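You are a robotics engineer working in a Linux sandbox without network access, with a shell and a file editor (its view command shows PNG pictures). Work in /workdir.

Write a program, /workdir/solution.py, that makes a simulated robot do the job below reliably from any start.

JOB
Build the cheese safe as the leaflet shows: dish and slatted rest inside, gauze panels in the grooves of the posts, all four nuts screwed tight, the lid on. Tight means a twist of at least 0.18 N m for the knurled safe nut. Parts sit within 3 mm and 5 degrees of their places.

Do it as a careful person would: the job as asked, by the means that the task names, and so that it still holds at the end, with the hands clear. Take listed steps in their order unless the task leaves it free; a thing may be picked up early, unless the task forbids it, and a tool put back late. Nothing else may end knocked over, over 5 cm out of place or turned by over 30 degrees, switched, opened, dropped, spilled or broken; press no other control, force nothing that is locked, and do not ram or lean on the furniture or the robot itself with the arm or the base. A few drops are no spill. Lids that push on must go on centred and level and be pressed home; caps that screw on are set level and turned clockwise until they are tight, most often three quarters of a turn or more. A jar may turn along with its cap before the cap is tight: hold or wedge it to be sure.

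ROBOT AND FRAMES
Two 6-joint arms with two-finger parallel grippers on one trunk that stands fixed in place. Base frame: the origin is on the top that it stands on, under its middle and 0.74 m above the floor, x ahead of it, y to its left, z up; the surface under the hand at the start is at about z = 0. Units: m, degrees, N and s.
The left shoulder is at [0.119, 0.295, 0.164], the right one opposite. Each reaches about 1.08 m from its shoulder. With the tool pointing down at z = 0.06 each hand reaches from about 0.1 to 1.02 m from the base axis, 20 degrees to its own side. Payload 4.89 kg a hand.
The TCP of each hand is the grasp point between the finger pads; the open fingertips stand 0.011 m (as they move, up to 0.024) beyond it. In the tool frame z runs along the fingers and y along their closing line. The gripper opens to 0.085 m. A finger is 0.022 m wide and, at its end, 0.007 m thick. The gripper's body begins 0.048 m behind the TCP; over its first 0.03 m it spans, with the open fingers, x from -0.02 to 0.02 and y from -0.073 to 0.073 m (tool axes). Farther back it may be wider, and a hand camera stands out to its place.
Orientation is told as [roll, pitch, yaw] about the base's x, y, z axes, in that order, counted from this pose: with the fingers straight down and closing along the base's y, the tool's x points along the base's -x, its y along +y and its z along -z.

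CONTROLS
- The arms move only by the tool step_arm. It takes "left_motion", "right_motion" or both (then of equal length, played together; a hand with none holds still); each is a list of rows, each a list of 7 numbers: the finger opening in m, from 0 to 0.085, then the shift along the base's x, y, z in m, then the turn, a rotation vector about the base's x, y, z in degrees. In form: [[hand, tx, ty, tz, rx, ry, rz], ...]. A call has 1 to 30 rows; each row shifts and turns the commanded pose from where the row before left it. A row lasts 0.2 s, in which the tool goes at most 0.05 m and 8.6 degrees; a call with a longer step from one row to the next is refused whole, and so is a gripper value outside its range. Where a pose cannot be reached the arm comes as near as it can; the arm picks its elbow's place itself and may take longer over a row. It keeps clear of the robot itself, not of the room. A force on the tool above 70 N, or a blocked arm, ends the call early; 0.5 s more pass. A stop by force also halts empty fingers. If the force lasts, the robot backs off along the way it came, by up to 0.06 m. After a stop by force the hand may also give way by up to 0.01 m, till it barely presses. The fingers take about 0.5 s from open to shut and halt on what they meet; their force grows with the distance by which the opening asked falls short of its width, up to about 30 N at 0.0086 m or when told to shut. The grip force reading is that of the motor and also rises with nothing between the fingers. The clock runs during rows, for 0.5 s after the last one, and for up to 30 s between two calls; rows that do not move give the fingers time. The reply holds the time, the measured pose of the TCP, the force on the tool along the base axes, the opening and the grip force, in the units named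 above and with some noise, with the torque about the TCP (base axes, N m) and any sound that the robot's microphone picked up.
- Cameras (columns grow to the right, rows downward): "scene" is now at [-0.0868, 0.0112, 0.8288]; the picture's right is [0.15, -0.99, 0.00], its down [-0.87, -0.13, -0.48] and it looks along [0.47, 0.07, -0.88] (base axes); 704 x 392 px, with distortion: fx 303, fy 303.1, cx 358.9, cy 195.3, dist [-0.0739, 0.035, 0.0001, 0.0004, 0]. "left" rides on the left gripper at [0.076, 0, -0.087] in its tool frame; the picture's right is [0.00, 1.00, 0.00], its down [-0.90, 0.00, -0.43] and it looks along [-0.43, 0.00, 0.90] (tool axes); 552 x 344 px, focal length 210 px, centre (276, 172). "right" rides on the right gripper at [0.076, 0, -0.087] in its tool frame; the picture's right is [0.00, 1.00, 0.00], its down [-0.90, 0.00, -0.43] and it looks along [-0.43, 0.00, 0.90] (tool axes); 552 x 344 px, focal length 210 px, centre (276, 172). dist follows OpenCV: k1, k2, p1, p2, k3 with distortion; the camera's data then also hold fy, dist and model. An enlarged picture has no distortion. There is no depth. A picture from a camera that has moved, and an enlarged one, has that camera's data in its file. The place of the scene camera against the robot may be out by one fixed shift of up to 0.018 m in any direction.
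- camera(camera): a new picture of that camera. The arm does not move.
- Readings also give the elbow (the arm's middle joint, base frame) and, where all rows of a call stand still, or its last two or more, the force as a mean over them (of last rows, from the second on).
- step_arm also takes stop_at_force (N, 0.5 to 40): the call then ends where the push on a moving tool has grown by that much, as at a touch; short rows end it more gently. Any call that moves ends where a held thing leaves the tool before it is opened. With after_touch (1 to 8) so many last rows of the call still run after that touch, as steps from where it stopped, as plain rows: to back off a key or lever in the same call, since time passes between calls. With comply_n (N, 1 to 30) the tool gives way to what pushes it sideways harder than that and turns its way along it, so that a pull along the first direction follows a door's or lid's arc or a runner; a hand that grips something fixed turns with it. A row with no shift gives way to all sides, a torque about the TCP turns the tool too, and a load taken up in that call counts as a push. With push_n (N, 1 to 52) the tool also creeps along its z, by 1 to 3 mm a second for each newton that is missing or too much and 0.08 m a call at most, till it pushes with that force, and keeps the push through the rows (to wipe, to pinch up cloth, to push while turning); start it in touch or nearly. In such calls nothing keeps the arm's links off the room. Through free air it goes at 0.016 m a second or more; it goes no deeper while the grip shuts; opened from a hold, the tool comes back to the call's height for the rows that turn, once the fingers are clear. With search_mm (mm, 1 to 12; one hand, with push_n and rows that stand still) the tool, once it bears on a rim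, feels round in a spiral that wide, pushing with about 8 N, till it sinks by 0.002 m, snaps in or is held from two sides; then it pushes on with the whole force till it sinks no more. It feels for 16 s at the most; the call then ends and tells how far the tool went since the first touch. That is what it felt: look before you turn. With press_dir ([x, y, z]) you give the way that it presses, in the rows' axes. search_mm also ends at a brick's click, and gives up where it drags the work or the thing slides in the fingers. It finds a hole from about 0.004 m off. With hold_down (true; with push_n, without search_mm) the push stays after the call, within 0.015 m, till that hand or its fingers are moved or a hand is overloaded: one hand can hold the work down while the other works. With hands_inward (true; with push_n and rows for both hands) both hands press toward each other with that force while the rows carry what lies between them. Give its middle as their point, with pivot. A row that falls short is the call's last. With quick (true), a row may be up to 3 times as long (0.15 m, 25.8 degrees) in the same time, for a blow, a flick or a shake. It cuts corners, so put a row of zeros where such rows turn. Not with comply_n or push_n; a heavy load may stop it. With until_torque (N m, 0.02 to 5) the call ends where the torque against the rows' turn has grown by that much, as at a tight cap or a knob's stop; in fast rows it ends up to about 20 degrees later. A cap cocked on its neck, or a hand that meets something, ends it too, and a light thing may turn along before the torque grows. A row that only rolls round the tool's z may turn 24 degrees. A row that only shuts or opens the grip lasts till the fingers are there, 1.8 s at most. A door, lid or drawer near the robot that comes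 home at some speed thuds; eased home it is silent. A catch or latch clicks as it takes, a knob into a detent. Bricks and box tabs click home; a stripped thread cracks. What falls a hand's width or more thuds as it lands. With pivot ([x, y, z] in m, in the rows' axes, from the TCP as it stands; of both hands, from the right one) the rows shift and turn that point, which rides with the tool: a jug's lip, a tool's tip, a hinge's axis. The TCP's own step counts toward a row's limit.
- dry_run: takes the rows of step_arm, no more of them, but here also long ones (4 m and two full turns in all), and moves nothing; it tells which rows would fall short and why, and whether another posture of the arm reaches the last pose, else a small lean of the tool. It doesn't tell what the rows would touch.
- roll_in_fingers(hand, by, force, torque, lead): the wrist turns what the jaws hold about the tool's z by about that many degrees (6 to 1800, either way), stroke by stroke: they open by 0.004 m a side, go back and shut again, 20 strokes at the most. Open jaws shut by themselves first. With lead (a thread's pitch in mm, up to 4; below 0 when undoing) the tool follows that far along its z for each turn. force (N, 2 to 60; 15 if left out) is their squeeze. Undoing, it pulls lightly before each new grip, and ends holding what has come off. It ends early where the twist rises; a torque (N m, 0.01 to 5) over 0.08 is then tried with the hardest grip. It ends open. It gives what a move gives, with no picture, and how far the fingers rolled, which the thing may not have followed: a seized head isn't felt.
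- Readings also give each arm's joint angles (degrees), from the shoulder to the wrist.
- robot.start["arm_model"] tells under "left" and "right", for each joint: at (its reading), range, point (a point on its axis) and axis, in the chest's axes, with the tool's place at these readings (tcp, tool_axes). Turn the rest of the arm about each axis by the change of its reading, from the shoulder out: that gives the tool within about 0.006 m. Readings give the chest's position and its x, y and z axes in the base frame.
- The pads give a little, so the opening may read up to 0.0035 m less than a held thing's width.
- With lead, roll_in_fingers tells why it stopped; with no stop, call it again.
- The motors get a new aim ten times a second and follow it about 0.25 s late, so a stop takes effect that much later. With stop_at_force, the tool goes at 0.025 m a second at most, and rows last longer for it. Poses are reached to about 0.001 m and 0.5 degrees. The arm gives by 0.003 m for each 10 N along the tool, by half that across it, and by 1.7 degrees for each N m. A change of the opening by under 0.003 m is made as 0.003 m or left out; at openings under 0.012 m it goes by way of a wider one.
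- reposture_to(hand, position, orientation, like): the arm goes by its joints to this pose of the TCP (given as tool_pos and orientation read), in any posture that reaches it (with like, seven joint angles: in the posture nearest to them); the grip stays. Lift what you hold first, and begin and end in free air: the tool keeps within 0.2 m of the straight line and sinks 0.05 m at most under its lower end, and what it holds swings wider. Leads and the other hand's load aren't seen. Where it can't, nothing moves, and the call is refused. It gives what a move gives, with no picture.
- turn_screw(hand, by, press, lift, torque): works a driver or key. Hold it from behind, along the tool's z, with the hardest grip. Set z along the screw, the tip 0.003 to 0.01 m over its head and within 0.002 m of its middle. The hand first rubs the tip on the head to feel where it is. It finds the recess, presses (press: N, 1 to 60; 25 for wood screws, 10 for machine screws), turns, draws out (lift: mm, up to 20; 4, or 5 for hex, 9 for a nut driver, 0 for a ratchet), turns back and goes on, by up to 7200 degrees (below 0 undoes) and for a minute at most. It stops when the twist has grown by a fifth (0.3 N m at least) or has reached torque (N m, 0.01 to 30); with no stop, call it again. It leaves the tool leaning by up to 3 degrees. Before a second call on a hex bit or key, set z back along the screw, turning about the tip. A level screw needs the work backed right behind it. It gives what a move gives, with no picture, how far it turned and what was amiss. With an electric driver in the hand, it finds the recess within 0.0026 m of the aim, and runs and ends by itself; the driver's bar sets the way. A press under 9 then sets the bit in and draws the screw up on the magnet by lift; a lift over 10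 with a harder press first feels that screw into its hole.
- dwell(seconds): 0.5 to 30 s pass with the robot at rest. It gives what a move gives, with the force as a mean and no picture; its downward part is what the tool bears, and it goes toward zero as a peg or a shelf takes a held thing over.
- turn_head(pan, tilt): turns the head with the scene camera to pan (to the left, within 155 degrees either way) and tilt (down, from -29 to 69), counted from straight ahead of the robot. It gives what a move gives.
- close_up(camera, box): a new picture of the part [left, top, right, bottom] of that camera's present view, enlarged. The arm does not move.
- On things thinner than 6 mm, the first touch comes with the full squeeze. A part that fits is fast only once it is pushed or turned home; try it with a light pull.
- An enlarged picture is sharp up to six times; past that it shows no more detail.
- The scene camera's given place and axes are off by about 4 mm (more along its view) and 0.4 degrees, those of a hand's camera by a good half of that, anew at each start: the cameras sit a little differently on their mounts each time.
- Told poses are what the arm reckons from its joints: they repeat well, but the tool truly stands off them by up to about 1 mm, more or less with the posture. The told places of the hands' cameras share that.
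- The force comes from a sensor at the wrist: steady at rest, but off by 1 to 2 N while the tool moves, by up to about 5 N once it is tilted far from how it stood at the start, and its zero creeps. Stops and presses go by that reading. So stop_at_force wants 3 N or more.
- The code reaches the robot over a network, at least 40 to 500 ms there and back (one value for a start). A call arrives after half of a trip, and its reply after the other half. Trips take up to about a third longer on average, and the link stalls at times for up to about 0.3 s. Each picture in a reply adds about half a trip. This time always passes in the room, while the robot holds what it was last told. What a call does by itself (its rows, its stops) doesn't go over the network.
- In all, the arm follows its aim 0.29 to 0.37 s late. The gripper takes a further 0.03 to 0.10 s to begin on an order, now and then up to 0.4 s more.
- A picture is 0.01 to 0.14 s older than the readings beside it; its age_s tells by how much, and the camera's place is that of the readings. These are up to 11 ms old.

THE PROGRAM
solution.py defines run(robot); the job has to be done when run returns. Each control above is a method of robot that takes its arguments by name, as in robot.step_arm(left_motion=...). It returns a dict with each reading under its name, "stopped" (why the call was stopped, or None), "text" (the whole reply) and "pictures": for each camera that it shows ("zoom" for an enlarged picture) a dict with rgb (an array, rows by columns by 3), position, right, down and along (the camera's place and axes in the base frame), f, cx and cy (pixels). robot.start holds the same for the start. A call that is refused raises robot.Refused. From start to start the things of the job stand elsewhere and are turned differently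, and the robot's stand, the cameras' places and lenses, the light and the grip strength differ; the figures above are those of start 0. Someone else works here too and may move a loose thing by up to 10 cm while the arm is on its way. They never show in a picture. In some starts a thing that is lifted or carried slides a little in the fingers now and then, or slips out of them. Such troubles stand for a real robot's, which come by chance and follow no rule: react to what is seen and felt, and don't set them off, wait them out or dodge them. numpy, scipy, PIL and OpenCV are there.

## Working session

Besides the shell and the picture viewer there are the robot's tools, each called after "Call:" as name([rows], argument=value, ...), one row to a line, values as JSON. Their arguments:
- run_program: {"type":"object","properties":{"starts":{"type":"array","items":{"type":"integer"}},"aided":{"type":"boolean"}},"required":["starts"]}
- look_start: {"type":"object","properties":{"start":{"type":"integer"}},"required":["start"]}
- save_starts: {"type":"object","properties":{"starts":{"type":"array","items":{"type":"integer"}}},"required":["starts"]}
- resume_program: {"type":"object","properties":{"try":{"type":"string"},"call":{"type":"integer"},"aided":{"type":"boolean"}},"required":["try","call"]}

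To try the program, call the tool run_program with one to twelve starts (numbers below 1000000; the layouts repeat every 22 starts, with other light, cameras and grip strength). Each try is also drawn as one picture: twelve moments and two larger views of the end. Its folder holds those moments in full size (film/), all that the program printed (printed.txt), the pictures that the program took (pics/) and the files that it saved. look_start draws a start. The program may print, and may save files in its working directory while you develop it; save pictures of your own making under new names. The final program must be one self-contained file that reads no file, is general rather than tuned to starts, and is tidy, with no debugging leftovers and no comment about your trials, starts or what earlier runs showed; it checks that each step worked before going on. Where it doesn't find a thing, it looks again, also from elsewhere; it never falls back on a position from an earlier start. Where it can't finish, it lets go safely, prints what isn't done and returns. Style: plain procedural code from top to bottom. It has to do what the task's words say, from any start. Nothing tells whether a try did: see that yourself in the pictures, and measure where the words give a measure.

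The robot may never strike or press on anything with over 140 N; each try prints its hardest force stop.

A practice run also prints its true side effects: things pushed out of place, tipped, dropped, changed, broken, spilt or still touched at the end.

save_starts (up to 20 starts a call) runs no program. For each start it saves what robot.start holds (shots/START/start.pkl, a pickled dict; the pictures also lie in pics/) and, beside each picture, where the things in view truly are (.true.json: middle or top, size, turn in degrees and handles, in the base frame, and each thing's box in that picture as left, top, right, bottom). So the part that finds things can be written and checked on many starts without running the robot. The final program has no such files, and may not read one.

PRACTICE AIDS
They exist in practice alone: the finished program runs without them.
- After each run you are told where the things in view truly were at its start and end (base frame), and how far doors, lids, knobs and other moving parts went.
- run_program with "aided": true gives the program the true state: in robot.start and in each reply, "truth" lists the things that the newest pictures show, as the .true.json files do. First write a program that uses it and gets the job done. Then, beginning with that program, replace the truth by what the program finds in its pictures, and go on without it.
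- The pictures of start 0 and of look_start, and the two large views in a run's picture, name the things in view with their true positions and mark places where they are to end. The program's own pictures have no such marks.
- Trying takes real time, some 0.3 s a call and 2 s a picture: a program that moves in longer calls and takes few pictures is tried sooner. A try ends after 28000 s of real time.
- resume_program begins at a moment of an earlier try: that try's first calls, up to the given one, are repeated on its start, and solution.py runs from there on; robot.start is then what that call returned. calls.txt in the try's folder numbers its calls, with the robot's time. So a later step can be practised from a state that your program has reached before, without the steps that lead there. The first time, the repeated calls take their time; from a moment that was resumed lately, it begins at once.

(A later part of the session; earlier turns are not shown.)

```bash
cd /workdir && cat src/a_head.py src/b_shapes.py src/g_steps.py src/z_run.py
```

```text
"""Builds the cheese safe: dish, rest, posts, panels, top frame, nuts and lid, in the leaflet's order.

Every part is found and measured with the hand cameras by fitting its known edges to the pictures.
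Poses are 4 x 4 matrices in the base frame; lengths are in metres and angles in degrees.
"""
import heapq
import itertools

import cv2
import numpy as np
from scipy.spatial.transform import Rotation

HANDS = ("left", "right")
OTHER = {"left": "right", "right": "left"}
SIDE = {"left": 1.0, "right": -1.0}
X, Y, Z = np.eye(3)
DOWN = np.diag([-1.0, 1.0, -1.0])
OPEN = 0.085

# The state of the job: the robot, its last readings, and the things as they were last seen.
now = {}
things = {}


class Trouble(Exception):
    """A step could not be done."""


class Missed(Trouble):
    """The fingers did not get a part."""


class Stuck(Trouble):
    """No hand can take a part as it lies."""


# ---------------------------------------------------------------- poses

def unit(v):
    v = np.asarray(v, float)
    return v / np.maximum(np.linalg.norm(v, axis=-1, keepdims=True), 1e-12)


def turn(vector):
    return Rotation.from_rotvec(np.asarray(vector, float), degrees=True).as_matrix()


def turn_vector(R):
    return Rotation.from_matrix(R).as_rotvec(degrees=True)


def pose(position=(0, 0, 0), R=None, yaw=0.0):
    T = np.eye(4)
    T[:3, :3] = turn(yaw * Z) if R is None else R
    T[:3, 3] = position
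    return T


def inverse(T):
    return pose(-T[:3, :3].T @ T[:3, 3], T[:3, :3].T)


def apply(T, points):
    return np.asarray(points, float) @ T[:3, :3].T + T[:3, 3]


def shifted(T, by):
    return pose(T[:3, 3] + by, T[:3, :3])


def raised(T, by):
    return shifted(T, by * Z)


def wrap(angle, period=360.0):
    return (angle + period / 2) % period - period / 2


def yaw_of(T):
    return np.degrees(np.arctan2(T[1, 0], T[0, 0]))


def tilt_of(T):
    return np.degrees(np.arccos(np.clip(T[2, 2], -1, 1)))


def swing(a, b):
    """The shortest turn that takes the direction a to b."""
    axis = np.cross(a, b)
    if np.linalg.norm(axis) < 1e-9:
        axis = np.cross(a, Y if abs(a[1]) < 0.9 else X)
    return turn(unit(axis) * np.degrees(np.arctan2(np.linalg.norm(np.cross(a, b)), np.dot(a, b))))


def pointing(yaw, lean=0.0):
    """Tool axes for fingers down; a positive lean moves the wrist away from the camera's side."""
    return turn(yaw * Z) @ turn(lean * Y) @ DOWN


def apart(A, B):
    """The distance and the angle between two poses."""
    return np.linalg.norm(A[:3, 3] - B[:3, 3]), np.linalg.norm(turn_vector(A[:3, :3] @ B[:3, :3].T))


# ---------------------------------------------------------------- the parts of the kit
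# A part's origin is the middle of its underside. Its solids are boxes and upright cylinders; its
# edges are what the cameras fit: straight lines, level rings, and the outlines of round barrels.

BASE_TOP, SEAT, ROD_TOP = 0.020, 0.015, 0.159
CORNERS = [(0.095, 0.062), (-0.095, 0.062), (-0.095, -0.062), (0.095, -0.062)]
POST_H, PANEL_H, FRAME_H, NUT_H, DISH_H, REST_H = 0.116, 0.109, 0.012, 0.017, 0.019, 0.044
LID_PLUG, TRAY_TOP = 0.009, 0.008
PITCH, NUT_REST, STROKE, TWISTS = 0.001, 0.0053, 310.0, (0.28, 0.28, 0.25, 0.22, 0.21)
PANELS, ROUND = ("long", "short"), ("dish", "nut")


def box(x, y, hx, hy, z0, z1):
    return [x, y, (z0 + z1) / 2, hx, hy, (z1 - z0) / 2, 0]


def cylinder(x, y, radius, z0, z1):
    return [x, y, (z0 + z1) / 2, radius, radius, (z1 - z0) / 2, 1]


def outline(points):
    return [(points[i - 1], points[i]) for i in range(len(points))]


def rectangle(x, y, hx, hy, z):
    return outline([(x + a * hx, y + b * hy, z) for a, b in ((1, 1), (-1, 1), (-1, -1), (1, -1))])


def box_edges(x, y, hx, hy, z0, z1):
    uprights = [((x + a * hx, y + b * hy, z0), (x + a * hx, y + b * hy, z1)) for a in (-1, 1) for b in (-1, 1)]
    return rectangle(x, y, hx, hy, z0) + rectangle(x, y, hx, hy, z1) + uprights


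def skin(solids, count=160):
    """Points scattered over the faces of these solids."""
    chance = np.random.default_rng(0)
    solids = np.array(solids, float)
    areas = solids[:, [4, 3, 3]] * solids[:, [5, 5, 4]] * (1, 1, 3)
    which, axis = np.divmod(chance.choice(areas.size, count, p=areas.ravel() / areas.sum()), 3)
    local = chance.uniform(-0.8, 0.8, (count, 3))
    local[np.arange(count), axis] = chance.choice((-1, 1), count)
    is_round = solids[which, 6] > 0
    local[is_round, :2] = unit(local[is_round, :2]) * np.where(axis[is_round] == 2, 0.65, 1.0)[:, None]
    return solids[which, :3] + local * solids[which, 3:6]


def shape(solids, lines=(), rings=(), barrels=(), spacing=0.003, colour=None, painted=None):
    points, tangents = [np.zeros((0, 3))], [np.zeros((0, 3))]
    for a, b in lines:
        a, b = np.array(a), np.array(b)
        length = np.linalg.norm(b - a)
        count = int(np.clip(length / spacing, 3, 24))
        margin = min(0.0015 / length, 0.3)
        points.append(a + np.linspace(margin, 1 - margin, count)[:, None] * (b - a))
        tangents.append(np.tile(unit(b - a), (count, 1)))
    for x, y, radius, z in rings:
        a = np.linspace(0, 2 * np.pi, int(np.clip(2 * np.pi * radius / spacing, 16, 48)), endpoint=False)
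        points.append(np.c_[x + radius * np.cos(a), y + radius * np.sin(a), 0 * a + z])
        tangents.append(np.c_[-np.sin(a), np.cos(a), 0 * a])
    return {"solids": np.array(solids, float), "points": np.vstack(points), "tangents": np.vstack(tangents),
            "barrels": list(barrels), "colour": colour, "faces": skin(painted or solids)}


def merged(parts):
    """One shape of several parts that stand square to each other; the first of them gives its colour."""
    solids, points, tangents, barrels, faces = [], [], [], [], []
    for kind, T in parts:
        model = SHAPES[kind]
        sizes = model["solids"][:, [4, 3, 5, 6] if abs(T[0, 1]) > 0.7 else [3, 4, 5, 6]]
        solids.append(np.c_[apply(T, model["solids"][:, :3]), sizes])
        points.append(apply(T, model["points"]))
        tangents.append(model["tangents"] @ T[:3, :3].T)
        barrels += [(x + T[0, 3], y + T[1, 3], r, z0 + T[2, 3], z1 + T[2, 3]) for x, y, r, z0, z1 in model["barrels"]]
        if model["colour"] == SHAPES[parts[0][0]]["colour"]:
            faces.append(apply(T, model["faces"]))
    return {"solids": np.vstack(solids), "points": np.vstack(points), "tangents": np.vstack(tangents),
            "barrels": barrels, "colour": SHAPES[parts[0][0]]["colour"], "faces": np.vstack(faces)}


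def base_shape():
    lines = rectangle(0, 0, 0.1148, 0.0818, BASE_TOP - 0.0003)
    for x, y in CORNERS:
        lines += rectangle(x, y, 0.0126, 0.0126, BASE_TOP)
    for x in (-0.068, 0.068):
        lines += rectangle(x, 0, 0.0055, 0.0446, BASE_TOP)
    rods = [cylinder(x, y, 0.003, SEAT, ROD_TOP) for x, y in CORNERS]
    plate = [box(0, 0, 0.115, 0.082, 0, BASE_TOP)]
    return shape(plate + rods, lines, [(0, 0, 0.0216, BASE_TOP)], [(x, y, 0.003, 0.10, 0.153) for x, y in CORNERS],
                 spacing=0.004, colour="wood", painted=plate)


def dish_shape():
    rim = [cylinder(0.0196 * np.cos(a), 0.0196 * np.sin(a), 0.0008, DISH_H - 0.0005, DISH_H) for a in np.arange(24) * np.pi / 12]
    return shape([cylinder(0, 0, 0.021, 0, DISH_H)], rings=[(0, 0, 0.0208, DISH_H - 0.0003), (0, 0, 0.0177, DISH_H), (0, 0, 0.0205, 0.001)],
                 barrels=[(0, 0, 0.021, 0.003, 0.016)], spacing=0.002, colour="white", painted=rim)


def rest_shape():
    solids, lines = [], []
    for y in (0, -0.036, 0.036):
        solids.append(box(0, y, 0.078, 0.009, 0.036, REST_H))
        lines += box_edges(0, y, 0.0778, 0.0089, 0.0362, REST_H - 0.0002)
    for x in (-0.068, 0.068):
        solids.append(box(x, 0, 0.005, 0.044, 0, 0.036))
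        lines += box_edges(x, 0, 0.0049, 0.0438, 0.0002, 0.0358)
    return shape(solids, lines, spacing=0.004, colour="wood")


def post_shape():
    """The grooves face along +x and +y."""
    w, g, d = 0.0118, 0.0035, 0.007
    plan = [(-w, -w), (w, -w), (w, -g), (d, -g), (d, g), (w, g), (w, w), (g, w), (g, d), (-g, d), (-g, w), (-w, w)]
    lines = outline([(x, y, POST_H - 0.0003) for x, y in plan])
    lines += [(a, b) for a, b in outline([(x, y, 0.0003) for x, y in plan]) if w in np.abs(np.add(a, b) / 2)]
    lines += [((x, y, 0.002), (x, y, POST_H - 0.002)) for x, y in plan if w in (abs(x), abs(y))]
    return shape([box(0, 0, 0.012, 0.012, 0, POST_H)], lines, [(0, 0, 0.0036, POST_H)], spacing=0.0015, colour="wood")


def panel_shape(length):
    h, stile, rail = length / 2, 0.016, 0.014
    lines = box_edges(0, 0, h - 0.0002, 0.003, 0.0002, PANEL_H - 0.0002)
    for y in (-0.003, 0.003):
        lines += outline([(h - stile, y, rail), (stile - h, y, rail), (stile - h, y, PANEL_H - rail), (h - stile, y, PANEL_H - rail)])
    bars = [box(s * (h - stile / 2), 0, stile / 2, 0.003, 0, PANEL_H) for s in (-1, 1)]
    bars += [box(0, 0, h, 0.003, z, z + rail) for z in (0, PANEL_H - rail)]
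    return shape([box(0, 0, h, 0.003, 0, PANEL_H)], lines, colour="green", painted=bars)


def frame_shape():
    solids = [box(0, y, 0.113, 0.0175, 0, FRAME_H) for y in (-0.0625, 0.0625)]
    solids += [box(x, 0, 0.019, 0.045, 0, FRAME_H) for x in (-0.094, 0.094)]
    lines = box_edges(0, 0, 0.1128, 0.0798, 0.0002, FRAME_H - 0.0002) + box_edges(0, 0, 0.075, 0.045, 0, FRAME_H)
    return shape(solids, lines, [(x, y, 0.0036, FRAME_H) for x, y in CORNERS], spacing=0.004, colour="wood")


def nut_shape():
    rings = [(0.0124, NUT_H), (0.0131, 0.0159), (0.0131, 0.0055), (0.0085, 0), (0.0043, NUT_H), (0.0043, 0)]
    nut = shape([cylinder(0, 0, 0.0133, 0.005, NUT_H), cylinder(0, 0, 0.0085, 0, 0.005)], rings=[(0, 0, *ring) for ring in rings],
                barrels=[(0, 0, 0.0134, 0.0065, 0.015), (0, 0, 0.0085, 0.0008, 0.0035)], spacing=0.0015, colour="brass")
    nut["knurls"] = [(0.0134 * np.cos(a), 0.0134 * np.sin(a), z) for a in np.arange(16) * np.pi / 8 for z in (0.009, 0.013)]
    return nut


def lid_shape():
    plate, plug = box(0, 0, 0.081, 0.051, LID_PLUG, 0.014), box(0, 0, 0.074, 0.044, 0, LID_PLUG)
    knob = [cylinder(0, 0, 0.013, 0.028, 0.044), cylinder(0, 0, 0.008, 0.014, 0.028)]
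    return shape([plate, plug] + knob, box_edges(0, 0, 0.0808, 0.0508, LID_PLUG + 0.0002, 0.0138), [(0, 0, 0.011, 0.014)],
                 [(0, 0, 0.013, 0.030, 0.040)], spacing=0.004, colour="green", painted=[plate])


SHAPES = {
    "base": base_shape(), "dish": dish_shape(), "rest": rest_shape(), "post": post_shape(), "long": panel_shape(0.175),
    "short": panel_shape(0.109), "frame": frame_shape(), "nut": nut_shape(), "lid": lid_shape(),
    "tray": shape([box(0, 0, 0.14, 0.135, 0, TRAY_TOP)]),
    "leaflet": shape([box(0.025 * k, 0, 0.0125, 0.22, 0, 0.036 * (k + 1)) for k in range(8)]),
    "beyond": shape([box(x + 0.25, y - 0.6, 0.25, 0.6, -0.1, 0.155) for x, y in ((0, 0.25), (0.015, 0.32), (0.04, 0.41), (0.075, 0.6))]),
    "table": shape([box(0.35, 0, 0.6, 1.0, -0.1, 0)]),
    "mast": shape([cylinder(0, 0, 0.075, 0, 0.9)]),
}

# The parts that are the same when they are turned over, and that turn.
OVERTURNS = {"post": pose(POST_H * Z, turn(180 * unit(X + Y))), "long": pose(PANEL_H * Z, turn(180 * X)),
             "short": pose(PANEL_H * Z, turn(180 * X)), "frame": pose(FRAME_H * Z, turn(180 * X))}
NUT_TURNED_OVER = pose((NUT_H + 0.005) * Z, turn(180 * X))

# How the panels and posts stand in their rack.
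RACK = [("long", pose((x, 0, TRAY_TOP), yaw=90)) for x in (0.045, 0.11)]
RACK += [("short", pose((-0.025, y, TRAY_TOP), yaw=90)) for y in (-0.069, 0.069)]
RACK += [("post", pose((-0.105, y, TRAY_TOP), yaw=90)) for y in (-0.099, -0.033, 0.033, 0.099)]
SHAPES["rack"] = merged(RACK)
SHAPES["stand"] = shape([*SHAPES["tray"]["solids"]]
                        + [box(T[0, 3] + x, T[1, 3], 0.003, 0.035, 0, 0.018) for _, T in RACK[:4] for x in (-0.0066, 0.0066)]
                        + [box(-0.105 + x, 0, 0.0027, 0.122, 0, 0.02) for x in (-0.0153, 0.0153)]
                        + [box(-0.105, y, 0.018, 0.02, 0, 0.02) for y in (-0.066, 0, 0.066)])


def note(name, kind, T):
    things[name] = {"kind": kind, "pose": T}

# ---------------------------------------------------------------- getting ready

def note_rack(rack):
    note("rack", "stand", rack)
    for k, (kind, T) in enumerate(RACK):
        note("%s %d" % (kind, k), kind, rack @ T)


def look_round():
    """Finds the base and both trays, and notes what the arms must keep off."""
    for hand in HANDS:
        straighten(hand)
        send(hand, line(tool(hand), raised(tool(hand), 0.39 - tool(hand)[2, 3])), still=0)
    pic = survey("right", ("safe", "frame", "lid"), (0.08, 0.5, -0.45, 0.25))
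    tray = things["frame"]["pose"][:3, 3] * (1, 1, 0) - 0.056 * X
    note("tray", "tray", pose(tray))
    note("leaflet", "leaflet", pose(tray + (0.16, -0.075, 0)))
    note("furniture", "beyond", pose(tray + (0.335, 0.335, 0)))
    note_cloth(pic)
    for k, place in enumerate(brass_spots(pic, area_round(tray, 0.33))):
        note("nut %d" % k, "nut", pose(place * (1, 1, 0)))
    pic = survey("left", ("rack",), (0.15, 0.55, 0.15, 0.6))
    note_rack(things["rack"]["pose"])
    for name in ("rest", "dish"):
        spot("left", name, pic, area_round(things["rack"]["pose"][:3, 3] + 0.1 * X, 0.35))


def sliding_way(grasp, goal):
    """The clearest way along which the right hand can slide the base to the goal, and how much room it has."""
    start, best = things["safe"]["pose"], (-1.0, None)
    now["held"]["right"] = {"name": "safe", "pose": inverse(grasp), "width": 0.043}
    for share, turned in ((0.5, 0.5), (0.7, 0.0), (0.25, 0.0), (0.25, 1.0), (0.0, 0.0)):
        place = start[:3, 3] + (goal - start)[:3, 3] * (share, 1, 0)
        between = pose(place, turn(turned * wrap(yaw_of(goal) - yaw_of(start)) * Z) @ start[:3, :3])
        way = line(start @ grasp, between @ grasp, 0.012, 4.0) + line(between @ grasp, goal @ grasp, 0.012, 4.0)
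        rooms = np.minimum([clearance("right", [T], 0.044, ["table"]) for T in [start @ grasp] + way], 0.015)
        best = max(best, (rooms.min() - min(rooms[0], 0) + 0.1 * rooms.mean(), way), key=lambda b: b[0])
    now["held"]["right"] = None
    return best


def draw_base_out():
    """Slides the base to the site."""
    for _ in range(4):
        base = things["safe"]["pose"]
        goal = pose(site() + base[2, 3] * Z, yaw=90 + 180 * np.round((yaw_of(base) - 90) / 180))
        if apart(base, goal)[0] < 0.03 and apart(base, goal)[1] < 15:
            return
        options = []
        for side in (1, -1):
            for yaw in (90, -90):
                grasp = pose((side * 0.0412, 0, 0.038), pointing(yaw))
                if cramp("right", base @ grasp, 0.044, 0.15, ["safe"]) < 0.5:
                    options.append((sliding_way(grasp, goal)[0] - abs(posture("right", base @ grasp)["roll"]) / 1e5, grasp))
        room, grasp = max(options, key=lambda option: option[0], default=(-1, None))
        log("drag room", room)
        if room < -0.004:
            raise Trouble("there is no room to slide the base out")
        set_grip("right", 0.047)
        travel("right", raised(base @ grasp, 0.15))
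        if measure("right", "safe", 0.002):
            base = things["safe"]["pose"]
            send("right", line(tool("right"), raised(base @ grasp, 0.14)), still=0)
            if creep("right", raised(base @ grasp, 0.01), 0.005, 6.0):
                creep("right", raised(base @ grasp, -0.0005))
                log("in slot", show(inverse(base) @ tool("right")), state("right"))
                if tool("right")[2, 3] < base[2, 3] + 0.04:
                    set_grip("right", 0.0)
                    grasp = inverse(base) @ tool("right")
                    if opening("right") > 0.038:
                        send("right", sliding_way(grasp, goal)[1] or [], stop_at_force=25.0)
                        things["safe"]["pose"] = tool("right") @ inverse(grasp)
                    set_grip("right", 0.046)
            send("right", line(tool("right"), raised(tool("right"), 0.19 - tool("right")[2, 3]), 0.02))
        if not measure("right", "safe", 0.003):
            locate("safe", "safe", things["safe"]["pose"][:3, 3])
    raise Trouble("the base could not be slid out")


def prepare(hand, names):
    """Calibrates a hand's camera, and corrects the poses of the things that it has found before."""
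    work_with(hand)
    try:
        calibrate(hand)
    except Trouble as trouble:
        log("TROUBLE", trouble)
        locate("safe", "safe", things["safe"]["pose"][:3, 3])
        calibrate(hand)
    for name in names:
        if name in things:
            pics = [now["first seen"].pop(name)]
            things[name]["pose"], _ = fit(name, things[name]["pose"], pics, (0.004,) * 3 + (0.3,) * 3, ignore=list(things))
            log("refit", name, show(things[name]["pose"]), "%.2f" % _)


def get_ready():
    look_round()
    prepare("right", ("frame", "lid"))
    draw_base_out()
    prepare("left", ("rack", "rest"))
    note_rack(things["rack"]["pose"])
    now["first seen"].clear()  # dev


# ---------------------------------------------------------------- the steps of the leaflet

# For each kind, in the leaflet's order: the hand that sets it in, its places in the safe, its turns that are all
# the same there, and the heights over its place at which it enters something.
STEPS = {
    "dish": ("left", [pose(SEAT * Z)], ANY_WAY, [0.005]),
    "rest": ("left", [pose(SEAT * Z)], (0, 180), [0.005]),
    "post": ("left", [pose((x, y, SEAT), yaw=yaw) for (x, y), yaw in zip(CORNERS, (180, 270, 0, 90))], (0,), [0.144, 0.121, 0.005]),
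    "long": ("left", [pose((0, y, BASE_TOP)) for y in (-0.062, 0.062)], (0, 180), [0.111]),
    "short": ("left", [pose((x, 0, BASE_TOP), yaw=90) for x in (-0.095, 0.095)], (0, 180), [0.111]),
    "frame": ("right", [pose(0.131 * Z)], (0, 180), [0.028, 0.004]),
    "nut": ("right", [pose((x, y, 0.143 + NUT_REST)) for x, y in CORNERS], ANY_WAY, [0.016 - NUT_REST]),
    "lid": ("right", [pose(0.135 * Z)], (0, 180), [0.008]),
}
TRIES = 12


def free_places(kind):
    _, places, turns, _ = STEPS[kind]
    return [place @ pose(yaw=yaw) for place in places for yaw in turns
            if all(other != kind or apart(place, taken)[0] > 0.01 for other, taken in now["built"].values())]


def take_for(name, places, rise):
    """Takes a part with a hand that can bring it to one of these places. Returns that hand and the place's number."""
    kind = things[name]["kind"]
    for hand in (STEPS[kind][0], OTHER[STEPS[kind][0]]):
        work_with(hand)
        set_grip(hand, GRIPS[kind][3])
        grasp = plan_grasp(hand, name, places, rise) if places else None
        if grasp is not None:
            reach_for(hand, name, grasp)
            take_up(hand, name, grasp)
            return hand, best_place(hand, kind, grasp, places, rise)[1]
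    return None, None


def restack(name):
    """Sets a part that cannot go straight into the safe down anew: upright, or failing that on its side."""
    kind = things[name]["kind"]
    for landings in landings_of(kind):
        places = spare_places(name, landings)
        hand, number = take_for(name, places, 0.04)
        if hand:
            return put_down(hand, [places[number]] + sorted(places, key=lambda place: apart(place, places[number])[1]))
    for hand in HANDS if kind in PANELS else ():
        work_with(hand)
        if scoop(hand, name):
            return put_down(hand)
    if not things.pop("cloth", None):
        raise Stuck("no hand can take the %s" % name)


def set_in(name):
    """Takes a part from where it lies and sets it into a free place of the safe. Returns that place, or None."""
    kind = things[name]["kind"]
    places, entries = free_places(kind), STEPS[kind][3]
    hand, number = take_for(name, [things["safe"]["pose"] @ place for place in places], entries[0] + 0.03)
    if hand is None:
        return restack(name)
    place = places[number]
    for _ in range(6 if kind in PANELS else 3):
        line_up(hand, place, entries[0] + 0.014)
        checkpoint(name + " lined up", place=place)
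        if lower(hand, place, entries):
            if kind == "lid":
                creep(hand, aim(hand, place, -0.008), 0.001, 12.0)
            let_go(hand)
            return place if sits_in(hand, name, place) else None
        creep(hand, aim(hand, place, entries[0] + 0.02), 0.005, 20.0)
    raise Trouble("the %s did not go in" % name)


def regain(name):
    """After a mishap: frees the hand and finds the safe again. Returns the part's place if it has ended up in one."""
    hand = now["working"]
    if now["held"][hand]:
        lift_clear(hand)
        put_down(hand)
    set_grip(hand, 0.04)
    lift_clear(hand)
    if not (look_at(hand, middle_of("safe", things["safe"]["pose"]), 0.3, ignore=["safe", name]) and measure(hand, "safe", 0.004)):
        locate("safe", "safe", things["safe"]["pose"][:3, 3])
    last = inverse(things["safe"]["pose"]) @ things[name]["pose"]
    place = min(free_places(things[name]["kind"]), key=lambda place: np.dot(apart(place, last), (1, 1e-4)))
    return place if np.hypot(*(place - last)[:2, 3]) < 0.015 and sits_in(now["working"], name, place) else None


def next_part(kind, passed=()):
    """The name of the next loose part of a kind, with its pose known."""
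    hand = STEPS[kind][0]
    work_with(hand)
    for name in sorted((name for name in things if things[name]["kind"] == kind), key=lambda name: things[name]["pose"][1, 3]):
        if name in things and name not in passed and (kind not in ROUND or confirm(hand, name)):
            return name
    if passed:
        return None
    name = "%s %d" % (kind, 10 + len(now["built"]))
    locate(name, kind, things["rack"]["pose"][:3, 3] + 0.23 * X if hand == "left" else things["tray"]["pose"][:3, 3] - 0.2 * X)
    return name


def install(kind):
    """Sets one part of a kind into the safe, starting anew from wherever it is when something goes wrong."""
    now.update(leeway=0.0, missed=0)
    name, passed = next_part(kind), []
    for _ in range(TRIES):
        try:
            place = set_in(name)
        except Stuck:
            log("STUCK", name, show(things[name]["pose"]))
            checkpoint("stuck " + name)
            passed.append(name)
            name = next_part(kind, passed)
            if name is None:
                if not give_leeway():
                    raise
                name, passed = passed[0], []
            continue
        except Trouble as trouble:
            log("TROUBLE", trouble)
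            checkpoint("trouble " + name)
            now["missed"] += isinstance(trouble, Missed)
            place = regain(name)
        if place is not None:
            build_in(name, screw_tight(now["working"], name, place) if kind == "nut" else place)
            checkpoint(name + " done")
            return
        locate(name, kind, middle_of(kind, things[name]["pose"]))
    raise Trouble("the %s could not be set in" % name)


def finish():
    """Puts back what is still held and takes both hands clear."""
    for hand in sorted(HANDS, key=lambda hand: hand != now["working"]):
        try:
            if now["held"][hand]:
                lift_clear(hand)
                put_down(hand)
            if "rack" in things:
                park(hand)
        except (Trouble, now["robot"].Refused) as trouble:
            print("The %s hand could not be cleared: %s." % (hand, trouble))


def run(robot):
    robot = Counting(robot)  # dev
    begin(robot)
    to_do = [kind for kind, (_, places, _, _) in STEPS.items() for _ in places]
    try:
        get_ready()
        checkpoint("ready")
        while to_do:
            install(to_do[0])
            to_do.pop(0)
        print("The cheese safe is built.")
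    except (Trouble, robot.Refused) as trouble:
        log(traceback.format_exc())
        checkpoint("failed")
        print("Stopped because %s. Not yet in place: %s." % (trouble, ", ".join(to_do)))
    finish()
```

```bash
cd /workdir && cat src/c_arm.py
```

```text
# ---------------------------------------------------------------- the arms' shape and clearance

WRIST, OFFSET, UPPER, FORE, SHOULDER_Z = 0.2423, 0.134, 0.425, 0.392, 0.164
ROLL_LIMIT, MARGIN = 171.0, 0.016
BRUSHED, LEEWAYS = ("post", "long", "short", "mast", "cloth"), (0.0, 0.004, 0.009)
WATCH = {"left": (70, 60), "right": (-48, -60)}


def tip_reach(width):
    """How far the fingertips stand beyond the TCP at this opening."""
    return 0.0244 - 0.0572 * (1 - np.sqrt(1 - (width / 0.1144 - 0.087) ** 2))


def posture(hand, T):
    """Where the arm's joints stand for this tool pose, or None when it is out of reach."""
    side, foot = SIDE[hand], now["foot"][hand]
    wrist = T[:3, 3] - WRIST * T[:3, 2]
    span = np.hypot(*(wrist - foot)[:2])
    if span < OFFSET + 0.012:
        return None
    pan = np.arctan2(wrist[1] - foot[1], wrist[0] - foot[0]) + side * np.arcsin(OFFSET / span)
    out, across = np.array([np.cos(pan), np.sin(pan), 0]), np.array([-np.sin(pan), np.cos(pan), 0])
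    link = np.cross(T[:3, 2], across)
    if np.linalg.norm(link) < 0.3:
        return None
    link = unit(link)
    heel = wrist - 0.1 * link
    r, h = (heel - foot) @ out, heel[2] - SHOULDER_Z
    reach = np.hypot(r, h)
    if not 0.15 < reach < 0.80:
        return None
    lift = np.arctan2(h, r) + np.arccos((UPPER ** 2 + reach ** 2 - FORE ** 2) / (2 * UPPER * reach))
    if not -15 < np.degrees(lift) < 170:
        return None
    shoulder = foot + SHOULDER_Z * Z
    return {"pan": np.degrees(pan), "inward": -side * across, "shoulder": shoulder, "wrist": wrist, "heel": heel,
            "elbow": shoulder + UPPER * (np.cos(lift) * out + np.sin(lift) * Z),
            "roll": np.degrees(np.arctan2(-link @ T[:3, 1], -link @ T[:3, 0]))}


def beads(a, b, radius, count):
    """Spheres in a row, each as x, y, z and radius."""
    return np.c_[np.linspace(a, b, count), np.full(count, radius)]


def hand_spheres(width):
    tip, w = tip_reach(width), width / 2
    spheres = [beads((0, 0, -0.24), (0, 0, -0.12), 0.041, 6), beads((0, -0.02, -0.085), (0, 0.02, -0.085), 0.026, 3),
               beads((0, -0.008, -0.066), (0, 0.008, -0.066), 0.02, 2), beads((-0.045, 0, -0.103), (0.08, 0, -0.1), 0.021, 6)]
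    for s in (-1, 1):
        for x in (-0.0075, 0, 0.0075):
            spheres.append(beads((x, s * (w + 0.0035), tip - 0.0035), (x, s * (w + 0.0035), tip - 0.009), 0.0037, 2))
        for x in (-0.005, 0.005):
            spheres.append(beads((x, s * (w + 0.0063), tip - 0.012), (x, s * (w + 0.0063), tip - 0.04), 0.0068, 5))
            spheres.append(beads((x, s * (w + 0.018), tip - 0.052), (x, s * (0.054 + 0.1 * w), -0.058 - 0.5 * w), 0.013, 4))
    return np.vstack(spheres)


def moved(T, spheres):
    return np.c_[apply(T, spheres[:, :3]), spheres[:, 3]]


def arm_spheres(p):
    """The shoulder with the upper arm, and the rest of the arm up to the wrist."""
    s, e, n = p["shoulder"], p["elbow"], p["inward"]
    upper = [beads(s, s + 0.155 * n, 0.062, 7), beads(s + 0.138 * n, e + 0.138 * n, 0.052, 12),
             beads(s - 0.12 * Z, s - 0.04 * Z, 0.072, 3)]
    lower = [beads(e + 0.15 * n, e, 0.062, 4), beads(e, p["heel"] - 0.127 * n, 0.043, 12),
             beads(p["heel"] - 0.15 * n, p["heel"], 0.044, 5), beads(p["heel"], p["wrist"], 0.046, 4)]
    return np.vstack(upper), np.vstack(lower)


def part_spheres(kind):
    """Spheres that fill a part's solids."""
    spheres = []
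    for solid in SHAPES[kind]["solids"]:
        radius = min(solid[3:6].min(), 0.012)
        half = solid[3:6] - radius
        axes = [np.linspace(-h, h, int(np.ceil(2 * h / 0.016)) + 1) for h in half]
        grid = np.stack(np.meshgrid(*axes), -1).reshape(-1, 3)
        if solid[6]:
            grid[:, :2] *= np.minimum(half[0] / (np.hypot(grid[:, :1], grid[:, 1:2]) + 1e-9), 1)
        spheres.append(np.c_[grid + solid[:3], np.full(len(grid), radius)])
    return np.vstack(spheres)


def sphere_gap(a, b):
    return (np.linalg.norm(a[:, None, :3] - b[None, :, :3], axis=2) - a[:, 3:] - b[:, 3]).min()


def placed(solids, T):
    """Solids at a pose: their axes, middles, half sizes, and which of them are round."""
    return np.tile(T[:3, :3], (len(solids), 1, 1)), apply(T, solids[:, :3]), solids[:, 3:6], solids[:, 6] > 0


def joined(each):
    return [np.concatenate(column) for column in zip(placed(np.zeros((0, 7)), np.eye(4)), *each)]


def solids_of(names, leeway=0.0):
    """The solids of these things; those that may be brushed are made smaller by the leeway."""
    parts = [(things[name]["kind"], things[name]["pose"]) for name in names]
    return joined([placed(SHAPES[kind]["solids"] - (kind in BRUSHED) * leeway * np.array([0, 0, 0, 1, 1, 1, 0]), T) for kind, T in parts])


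def solid_gap(spheres, solids):
    axes, middle, half, is_round = solids
    if not len(middle):
        return 1.0
    local = np.abs((spheres[None, :, :3] - middle[:, None]) @ axes)
    local[is_round, :, 0] = np.hypot(local[is_round, :, 0], local[is_round, :, 1])
    local[is_round, :, 1] = -1
    out = local - half[:, None]
    return (np.linalg.norm(np.maximum(out, 0), axis=2) + np.minimum(out.max(2), 0) - spheres[:, 3]).min()


def clearance(hand, poses, width=None, ignore=(), load=True):
    """The least gap between the arm, with what it holds, and everything else, over these poses."""
    held = now["held"][hand]
    solids = solids_of([n for n in things if n not in [*ignore, *(h and h["name"] for h in now["held"].values())]], now["leeway"])
    mine = hand_spheres(now["width"][hand] if width is None else width)
    cargo = moved(held["pose"], part_spheres(things[held["name"]]["kind"])) if held and load else np.zeros((0, 4))
    other = OTHER[hand]
    others = moved(tool(other), hand_spheres(OPEN))
    if posture(other, tool(other)):
        others = np.vstack([others, *arm_spheres(posture(other, tool(other)))])
    least = 1.0
    for T in poses:
        p = posture(hand, T)
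        if p is None or abs(p["roll"]) > ROLL_LIMIT:
            return -1.0
        upper, lower = arm_spheres(p)
        end = moved(T, np.vstack([mine, cargo]))
        everything = np.vstack([upper[:-3], lower, end])
        least = min(least, solid_gap(everything, solids), sphere_gap(end, upper) - 0.005,
                    sphere_gap(everything, others) - 0.02)
        if least < -0.02:
            break
    return least


# ---------------------------------------------------------------- moving

def take_in(reply):
    if "left_tool_pos" in reply:
        now["reply"] = reply
        for hand, held in now["held"].items():
            if held:
                things[held["name"]]["pose"] = tool(hand) @ held["pose"]
    return reply


def tool(hand):
    reply = now["reply"]
    R = Rotation.from_euler("xyz", reply[hand + "_orientation"], degrees=True).as_matrix()
    return pose(reply[hand + "_tool_pos"], R @ DOWN)


def opening(hand):
    return now["reply"][hand + "_grip_width"]


def force(hand):
    return np.array(now["reply"][hand + "_force"])


def is_holding(hand):
    held = now["held"][hand]
    return held is not None and abs(opening(hand) + 0.0008 - held["width"]) < 0.0035


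def rows_for(hand, poses):
    """The rows that take the tool through these poses, from where it stands."""
    return [[now["grip"][hand], *(B[:3, 3] - A[:3, 3]).tolist(), *turn_vector(B[:3, :3] @ A[:3, :3].T).tolist()]
            for A, B in zip([tool(hand)] + poses, poses)]


def send(hand, poses, still=2, **options):
    """Plays the poses as rows. Returns False when the call was stopped."""
    rows = rows_for(hand, poses) + [[now["grip"][hand], 0, 0, 0, 0, 0, 0]] * still
    for first in range(0, len(rows), 30):
        stopped = take_in(now["robot"].step_arm(**{hand + "_motion": rows[first:first + 30]}, **options))["stopped"]
        if now["held"][hand] and not is_holding(hand):
            name, now["held"][hand] = now["held"][hand]["name"], None
            log("SLIP", name, state(hand), stopped and stopped[:60], now["reply"].get("sound"))
            raise Trouble("the %s slipped out of the fingers" % name)
        if stopped:
            log("STOP", stopped[:90] if "as was asked" in stopped else "HARD " + stopped, state(hand), now["reply"].get("sound") or "")
            return False
    return True


def paced(curve, step, angle, ease=True):
    """Poses along a curve on 0 to 1, at most this far apart, with a soft start and end."""
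    marks = np.linspace(0, 1, 13)
    probes = [curve(t) for t in marks]
    cost = [max(d / step, a / angle, 1e-9) for d, a in (apart(A, B) for A, B in zip(probes, probes[1:]))]
    total = np.r_[0, np.cumsum(cost)]
    count = int(np.ceil(total[-1]))
    weights = [0.5] + [1.0] * (count - 1) + [0.5] if ease and total[-1] > 0.5 else [1.0] * count
    return [curve(t) for t in np.interp(np.cumsum(weights) / sum(weights) * total[-1], total, marks)]


def line(A, B, step=0.04, angle=7.5, ease=True):
    spin = turn_vector(B[:3, :3] @ A[:3, :3].T)
    return paced(lambda t: pose(A[:3, 3] + t * (B[:3, 3] - A[:3, 3]), turn(t * spin) @ A[:3, :3]), step, angle, ease)


def arc(hand, A, B):
    """The way from A to B round the arm's foot, turning the hand the way that its last joint allows."""
    foot, ends = now["foot"][hand], []
    for T in (A, B):
        p = posture(hand, T)
        if p is None:
            return None
        upright = swing(T[:3, 2], -Z) @ T[:3, :3] @ DOWN
        guess = p["pan"] + p["roll"]
        yaw = guess + wrap(yaw_of(upright) - guess)
        x, y, _ = p["wrist"] - foot
        ends.append(np.r_[np.hypot(x, y), np.arctan2(y, x), T[2, 3], yaw, turn_vector(turn(-yaw * Z) @ T[:3, :3] @ DOWN)])

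    def curve(t):
        v = ends[0] + t * (ends[1] - ends[0])
        R = turn(v[3] * Z) @ turn(v[4:]) @ DOWN
        place = foot + v[0] * np.array([np.cos(v[1]), np.sin(v[1]), 0]) + WRIST * R[:, 2]
        return pose((place[0], place[1], v[2]), R)
    return paced(curve, 0.045, 8.2)


def shortfall(hand, way, ends, enough):
    """By how much a way misses its margin; near a cramped end the margin is no wider than the room there."""
    worst, least = 0.0, min([0.009] + [room - 0.002 for _, room in ends])
    halves = [pose((P[:3, 3] + Q[:3, 3]) / 2, turn(turn_vector(Q[:3, :3] @ P[:3, :3].T) / 2) @ P[:3, :3]) for P, Q in zip(way, way[1:])]
    for T in way[::-1] + halves:
        margin = min([MARGIN] + [room - 0.002 + 0.25 * np.hypot(*(T - end)[:2, 3]) for end, room in ends])
        room = clearance(hand, [T])
        worst = max(worst, margin - room if room > least else 1.0)
        if worst > enough:
            break
    return worst


def route(hand, goal, start=None):
    """The lowest clear way to the goal: up, across and down. None when there is none."""
    start = tool(hand) if start is None else start
    if clearance(hand, [goal]) < 0:
        return None
    ends = [(T, clearance(hand, [T]) - now["leeway"]) for T in (start, goal)]
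    low = min(start[2, 3], goal[2, 3])
    heights = [(start[2, 3], goal[2, 3])] + [(max(z, start[2, 3]), max(z, goal[2, 3])) for z in np.arange(low + 0.04, 0.5, 0.04)]
    best = (MARGIN, None)
    for za, zb in heights:
        A, B = raised(start, za - start[2, 3]), raised(goal, zb - goal[2, 3])
        across = arc(hand, A, B)
        if across is not None:
            way = (line(start, A) if za > start[2, 3] else []) + across + (line(B, goal) if zb > goal[2, 3] else [])
            best = min(best, (shortfall(hand, [start] + way, ends, best[0]), way), key=lambda b: b[0])
            if best[0] <= 0:
                break
    return best[1]


def detour(hand, goal):
    """A way to the goal through a pose in the open, for where there is no plain one. None when there is none."""
    for pan, (reach, height) in itertools.product((0, -25, 25), ((0.42, 0.3), (0.34, 0.16))):
        between = pose(now["foot"][hand] + turn(pan * Z) @ (reach, -SIDE[hand] * OFFSET, height), pointing(pan))
        second = route(hand, goal, between)
        first = second and route(hand, between)
        if first:
            return first + second
    return None


def is_taken(hand, way):
    """Whether the robot itself would take this way to its end."""
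    way = way[::-1][::len(way) // 28 + 1][::-1]
    return "fall short" not in now["robot"].dry_run(**{hand + "_motion": rows_for(hand, way)})["text"]


def give_leeway():
    """Lets the arms pass closer to things from now on. Returns False when they may come no closer."""
    before, now["leeway"] = now["leeway"], min((leeway for leeway in LEEWAYS if leeway > now["leeway"]), default=LEEWAYS[-1])
    log("LEEWAY", now["leeway"])
    return now["leeway"] > before


def travel(hand, goal, way=None):
    way = way or route(hand, goal) or detour(hand, goal)
    while way is None:
        if not give_leeway():
            raise Trouble("the %s arm has no clear way" % hand)
        way = route(hand, goal) or detour(hand, goal)
    arrived = send(hand, way)
    distance, angle = apart(tool(hand), goal)
    if not arrived or distance > 0.006 or angle > 2.5:
        raise Trouble("the %s arm did not arrive" % hand)


def creep(hand, goal, step=0.001, limit=4.0):
    """Moves in a straight line. Returns False where the tool touched something on the way."""
    return send(hand, line(tool(hand), goal, step, 1.0, ease=False), stop_at_force=limit)


def lift_clear(hand):
    """Raises the hand, and what it holds, straight up until it is free of everything."""
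    heights = np.arange(0.035, 0.2, 0.02)
    rise = next((h for h in heights if clearance(hand, [raised(tool(hand), h)]) > 0.002), heights[0])
    creep(hand, raised(tool(hand), rise), 0.005, 15.0)


def straighten(hand):
    """Brings an arm that stands with its shoulder or elbow turned over into the posture that all ways are planned for."""
    for pan, reach, height in itertools.product((0, 25, -25, 50), (0.36, 0.26), (0.42, 0.5)):
        p = posture(hand, tool(hand))
        if p and np.linalg.norm(p["elbow"] - now["reply"][hand + "_elbow"]) < 0.1:
            return
        place = now["foot"][hand] + turn(pan * Z) @ (reach, -SIDE[hand] * OFFSET, height)
        like = [-SIDE[hand] * pan, 0, 0, 90, 90, 90, -SIDE[hand] * pan]
        try:
            take_in(now["robot"].reposture_to(hand=hand, position=place.tolist(), orientation=[0, 0, 0], like=like))
        except now["robot"].Refused:
            continue
    raise Trouble("the %s arm stands turned over" % hand)


def site():
    """The free ground between the trays, where both arms reach all of the safe."""
    return np.array([0.41, (things["rack"]["pose"][1, 3] + things["tray"]["pose"][1, 3]) / 2, 0])


def park(hand):
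    """Takes an arm out of the other's way; where it can, so that its camera watches the site from the side."""
    goals = [viewpoint(site() + 0.15 * Z, 0.44, yaw, 52) for yaw in WATCH[hand]]
    goals += [pose((0.5, site()[1] + SIDE[hand] * aside, 0.37), DOWN) for aside in (0.4, 0.35, 0.3, 0.25, 0.2, 0.15)]
    for goal in goals:
        way = clearance(hand, [goal]) > 0.015 and route(hand, goal)
        if way and is_taken(hand, way):
            return travel(hand, goal, way)


def work_with(hand):
    if now["working"] != hand:
        park(OTHER[hand])
        now["working"] = hand


def set_grip(hand, width):
    now["grip"][hand] = float(np.clip(width, 0, OPEN))
    send(hand, [], still=1)
    now["width"][hand] = opening(hand)


def begin(robot):
    things.clear()
    SHAPES["safe"] = SHAPES["base"]
    now.clear()
    now.update(robot=robot, reply=robot.start, held=dict.fromkeys(HANDS), grip=dict.fromkeys(HANDS, OPEN),
               width=dict.fromkeys(HANDS, OPEN), mount={hand: np.eye(4) for hand in HANDS}, built={}, working=None, leeway=0.0)
    now.update({"first seen": {}, "missed": 0, "chance": np.random.default_rng(0)})
    chest = np.array(robot.start["chest position"]) * (1, 1, 0)
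    now["foot"] = {hand: chest + robot.start["arm_model"][hand]["point"][0] for hand in HANDS}
    note("mast", "mast", pose(chest - 0.02 * X))
    note("table", "table", np.eye(4))
```

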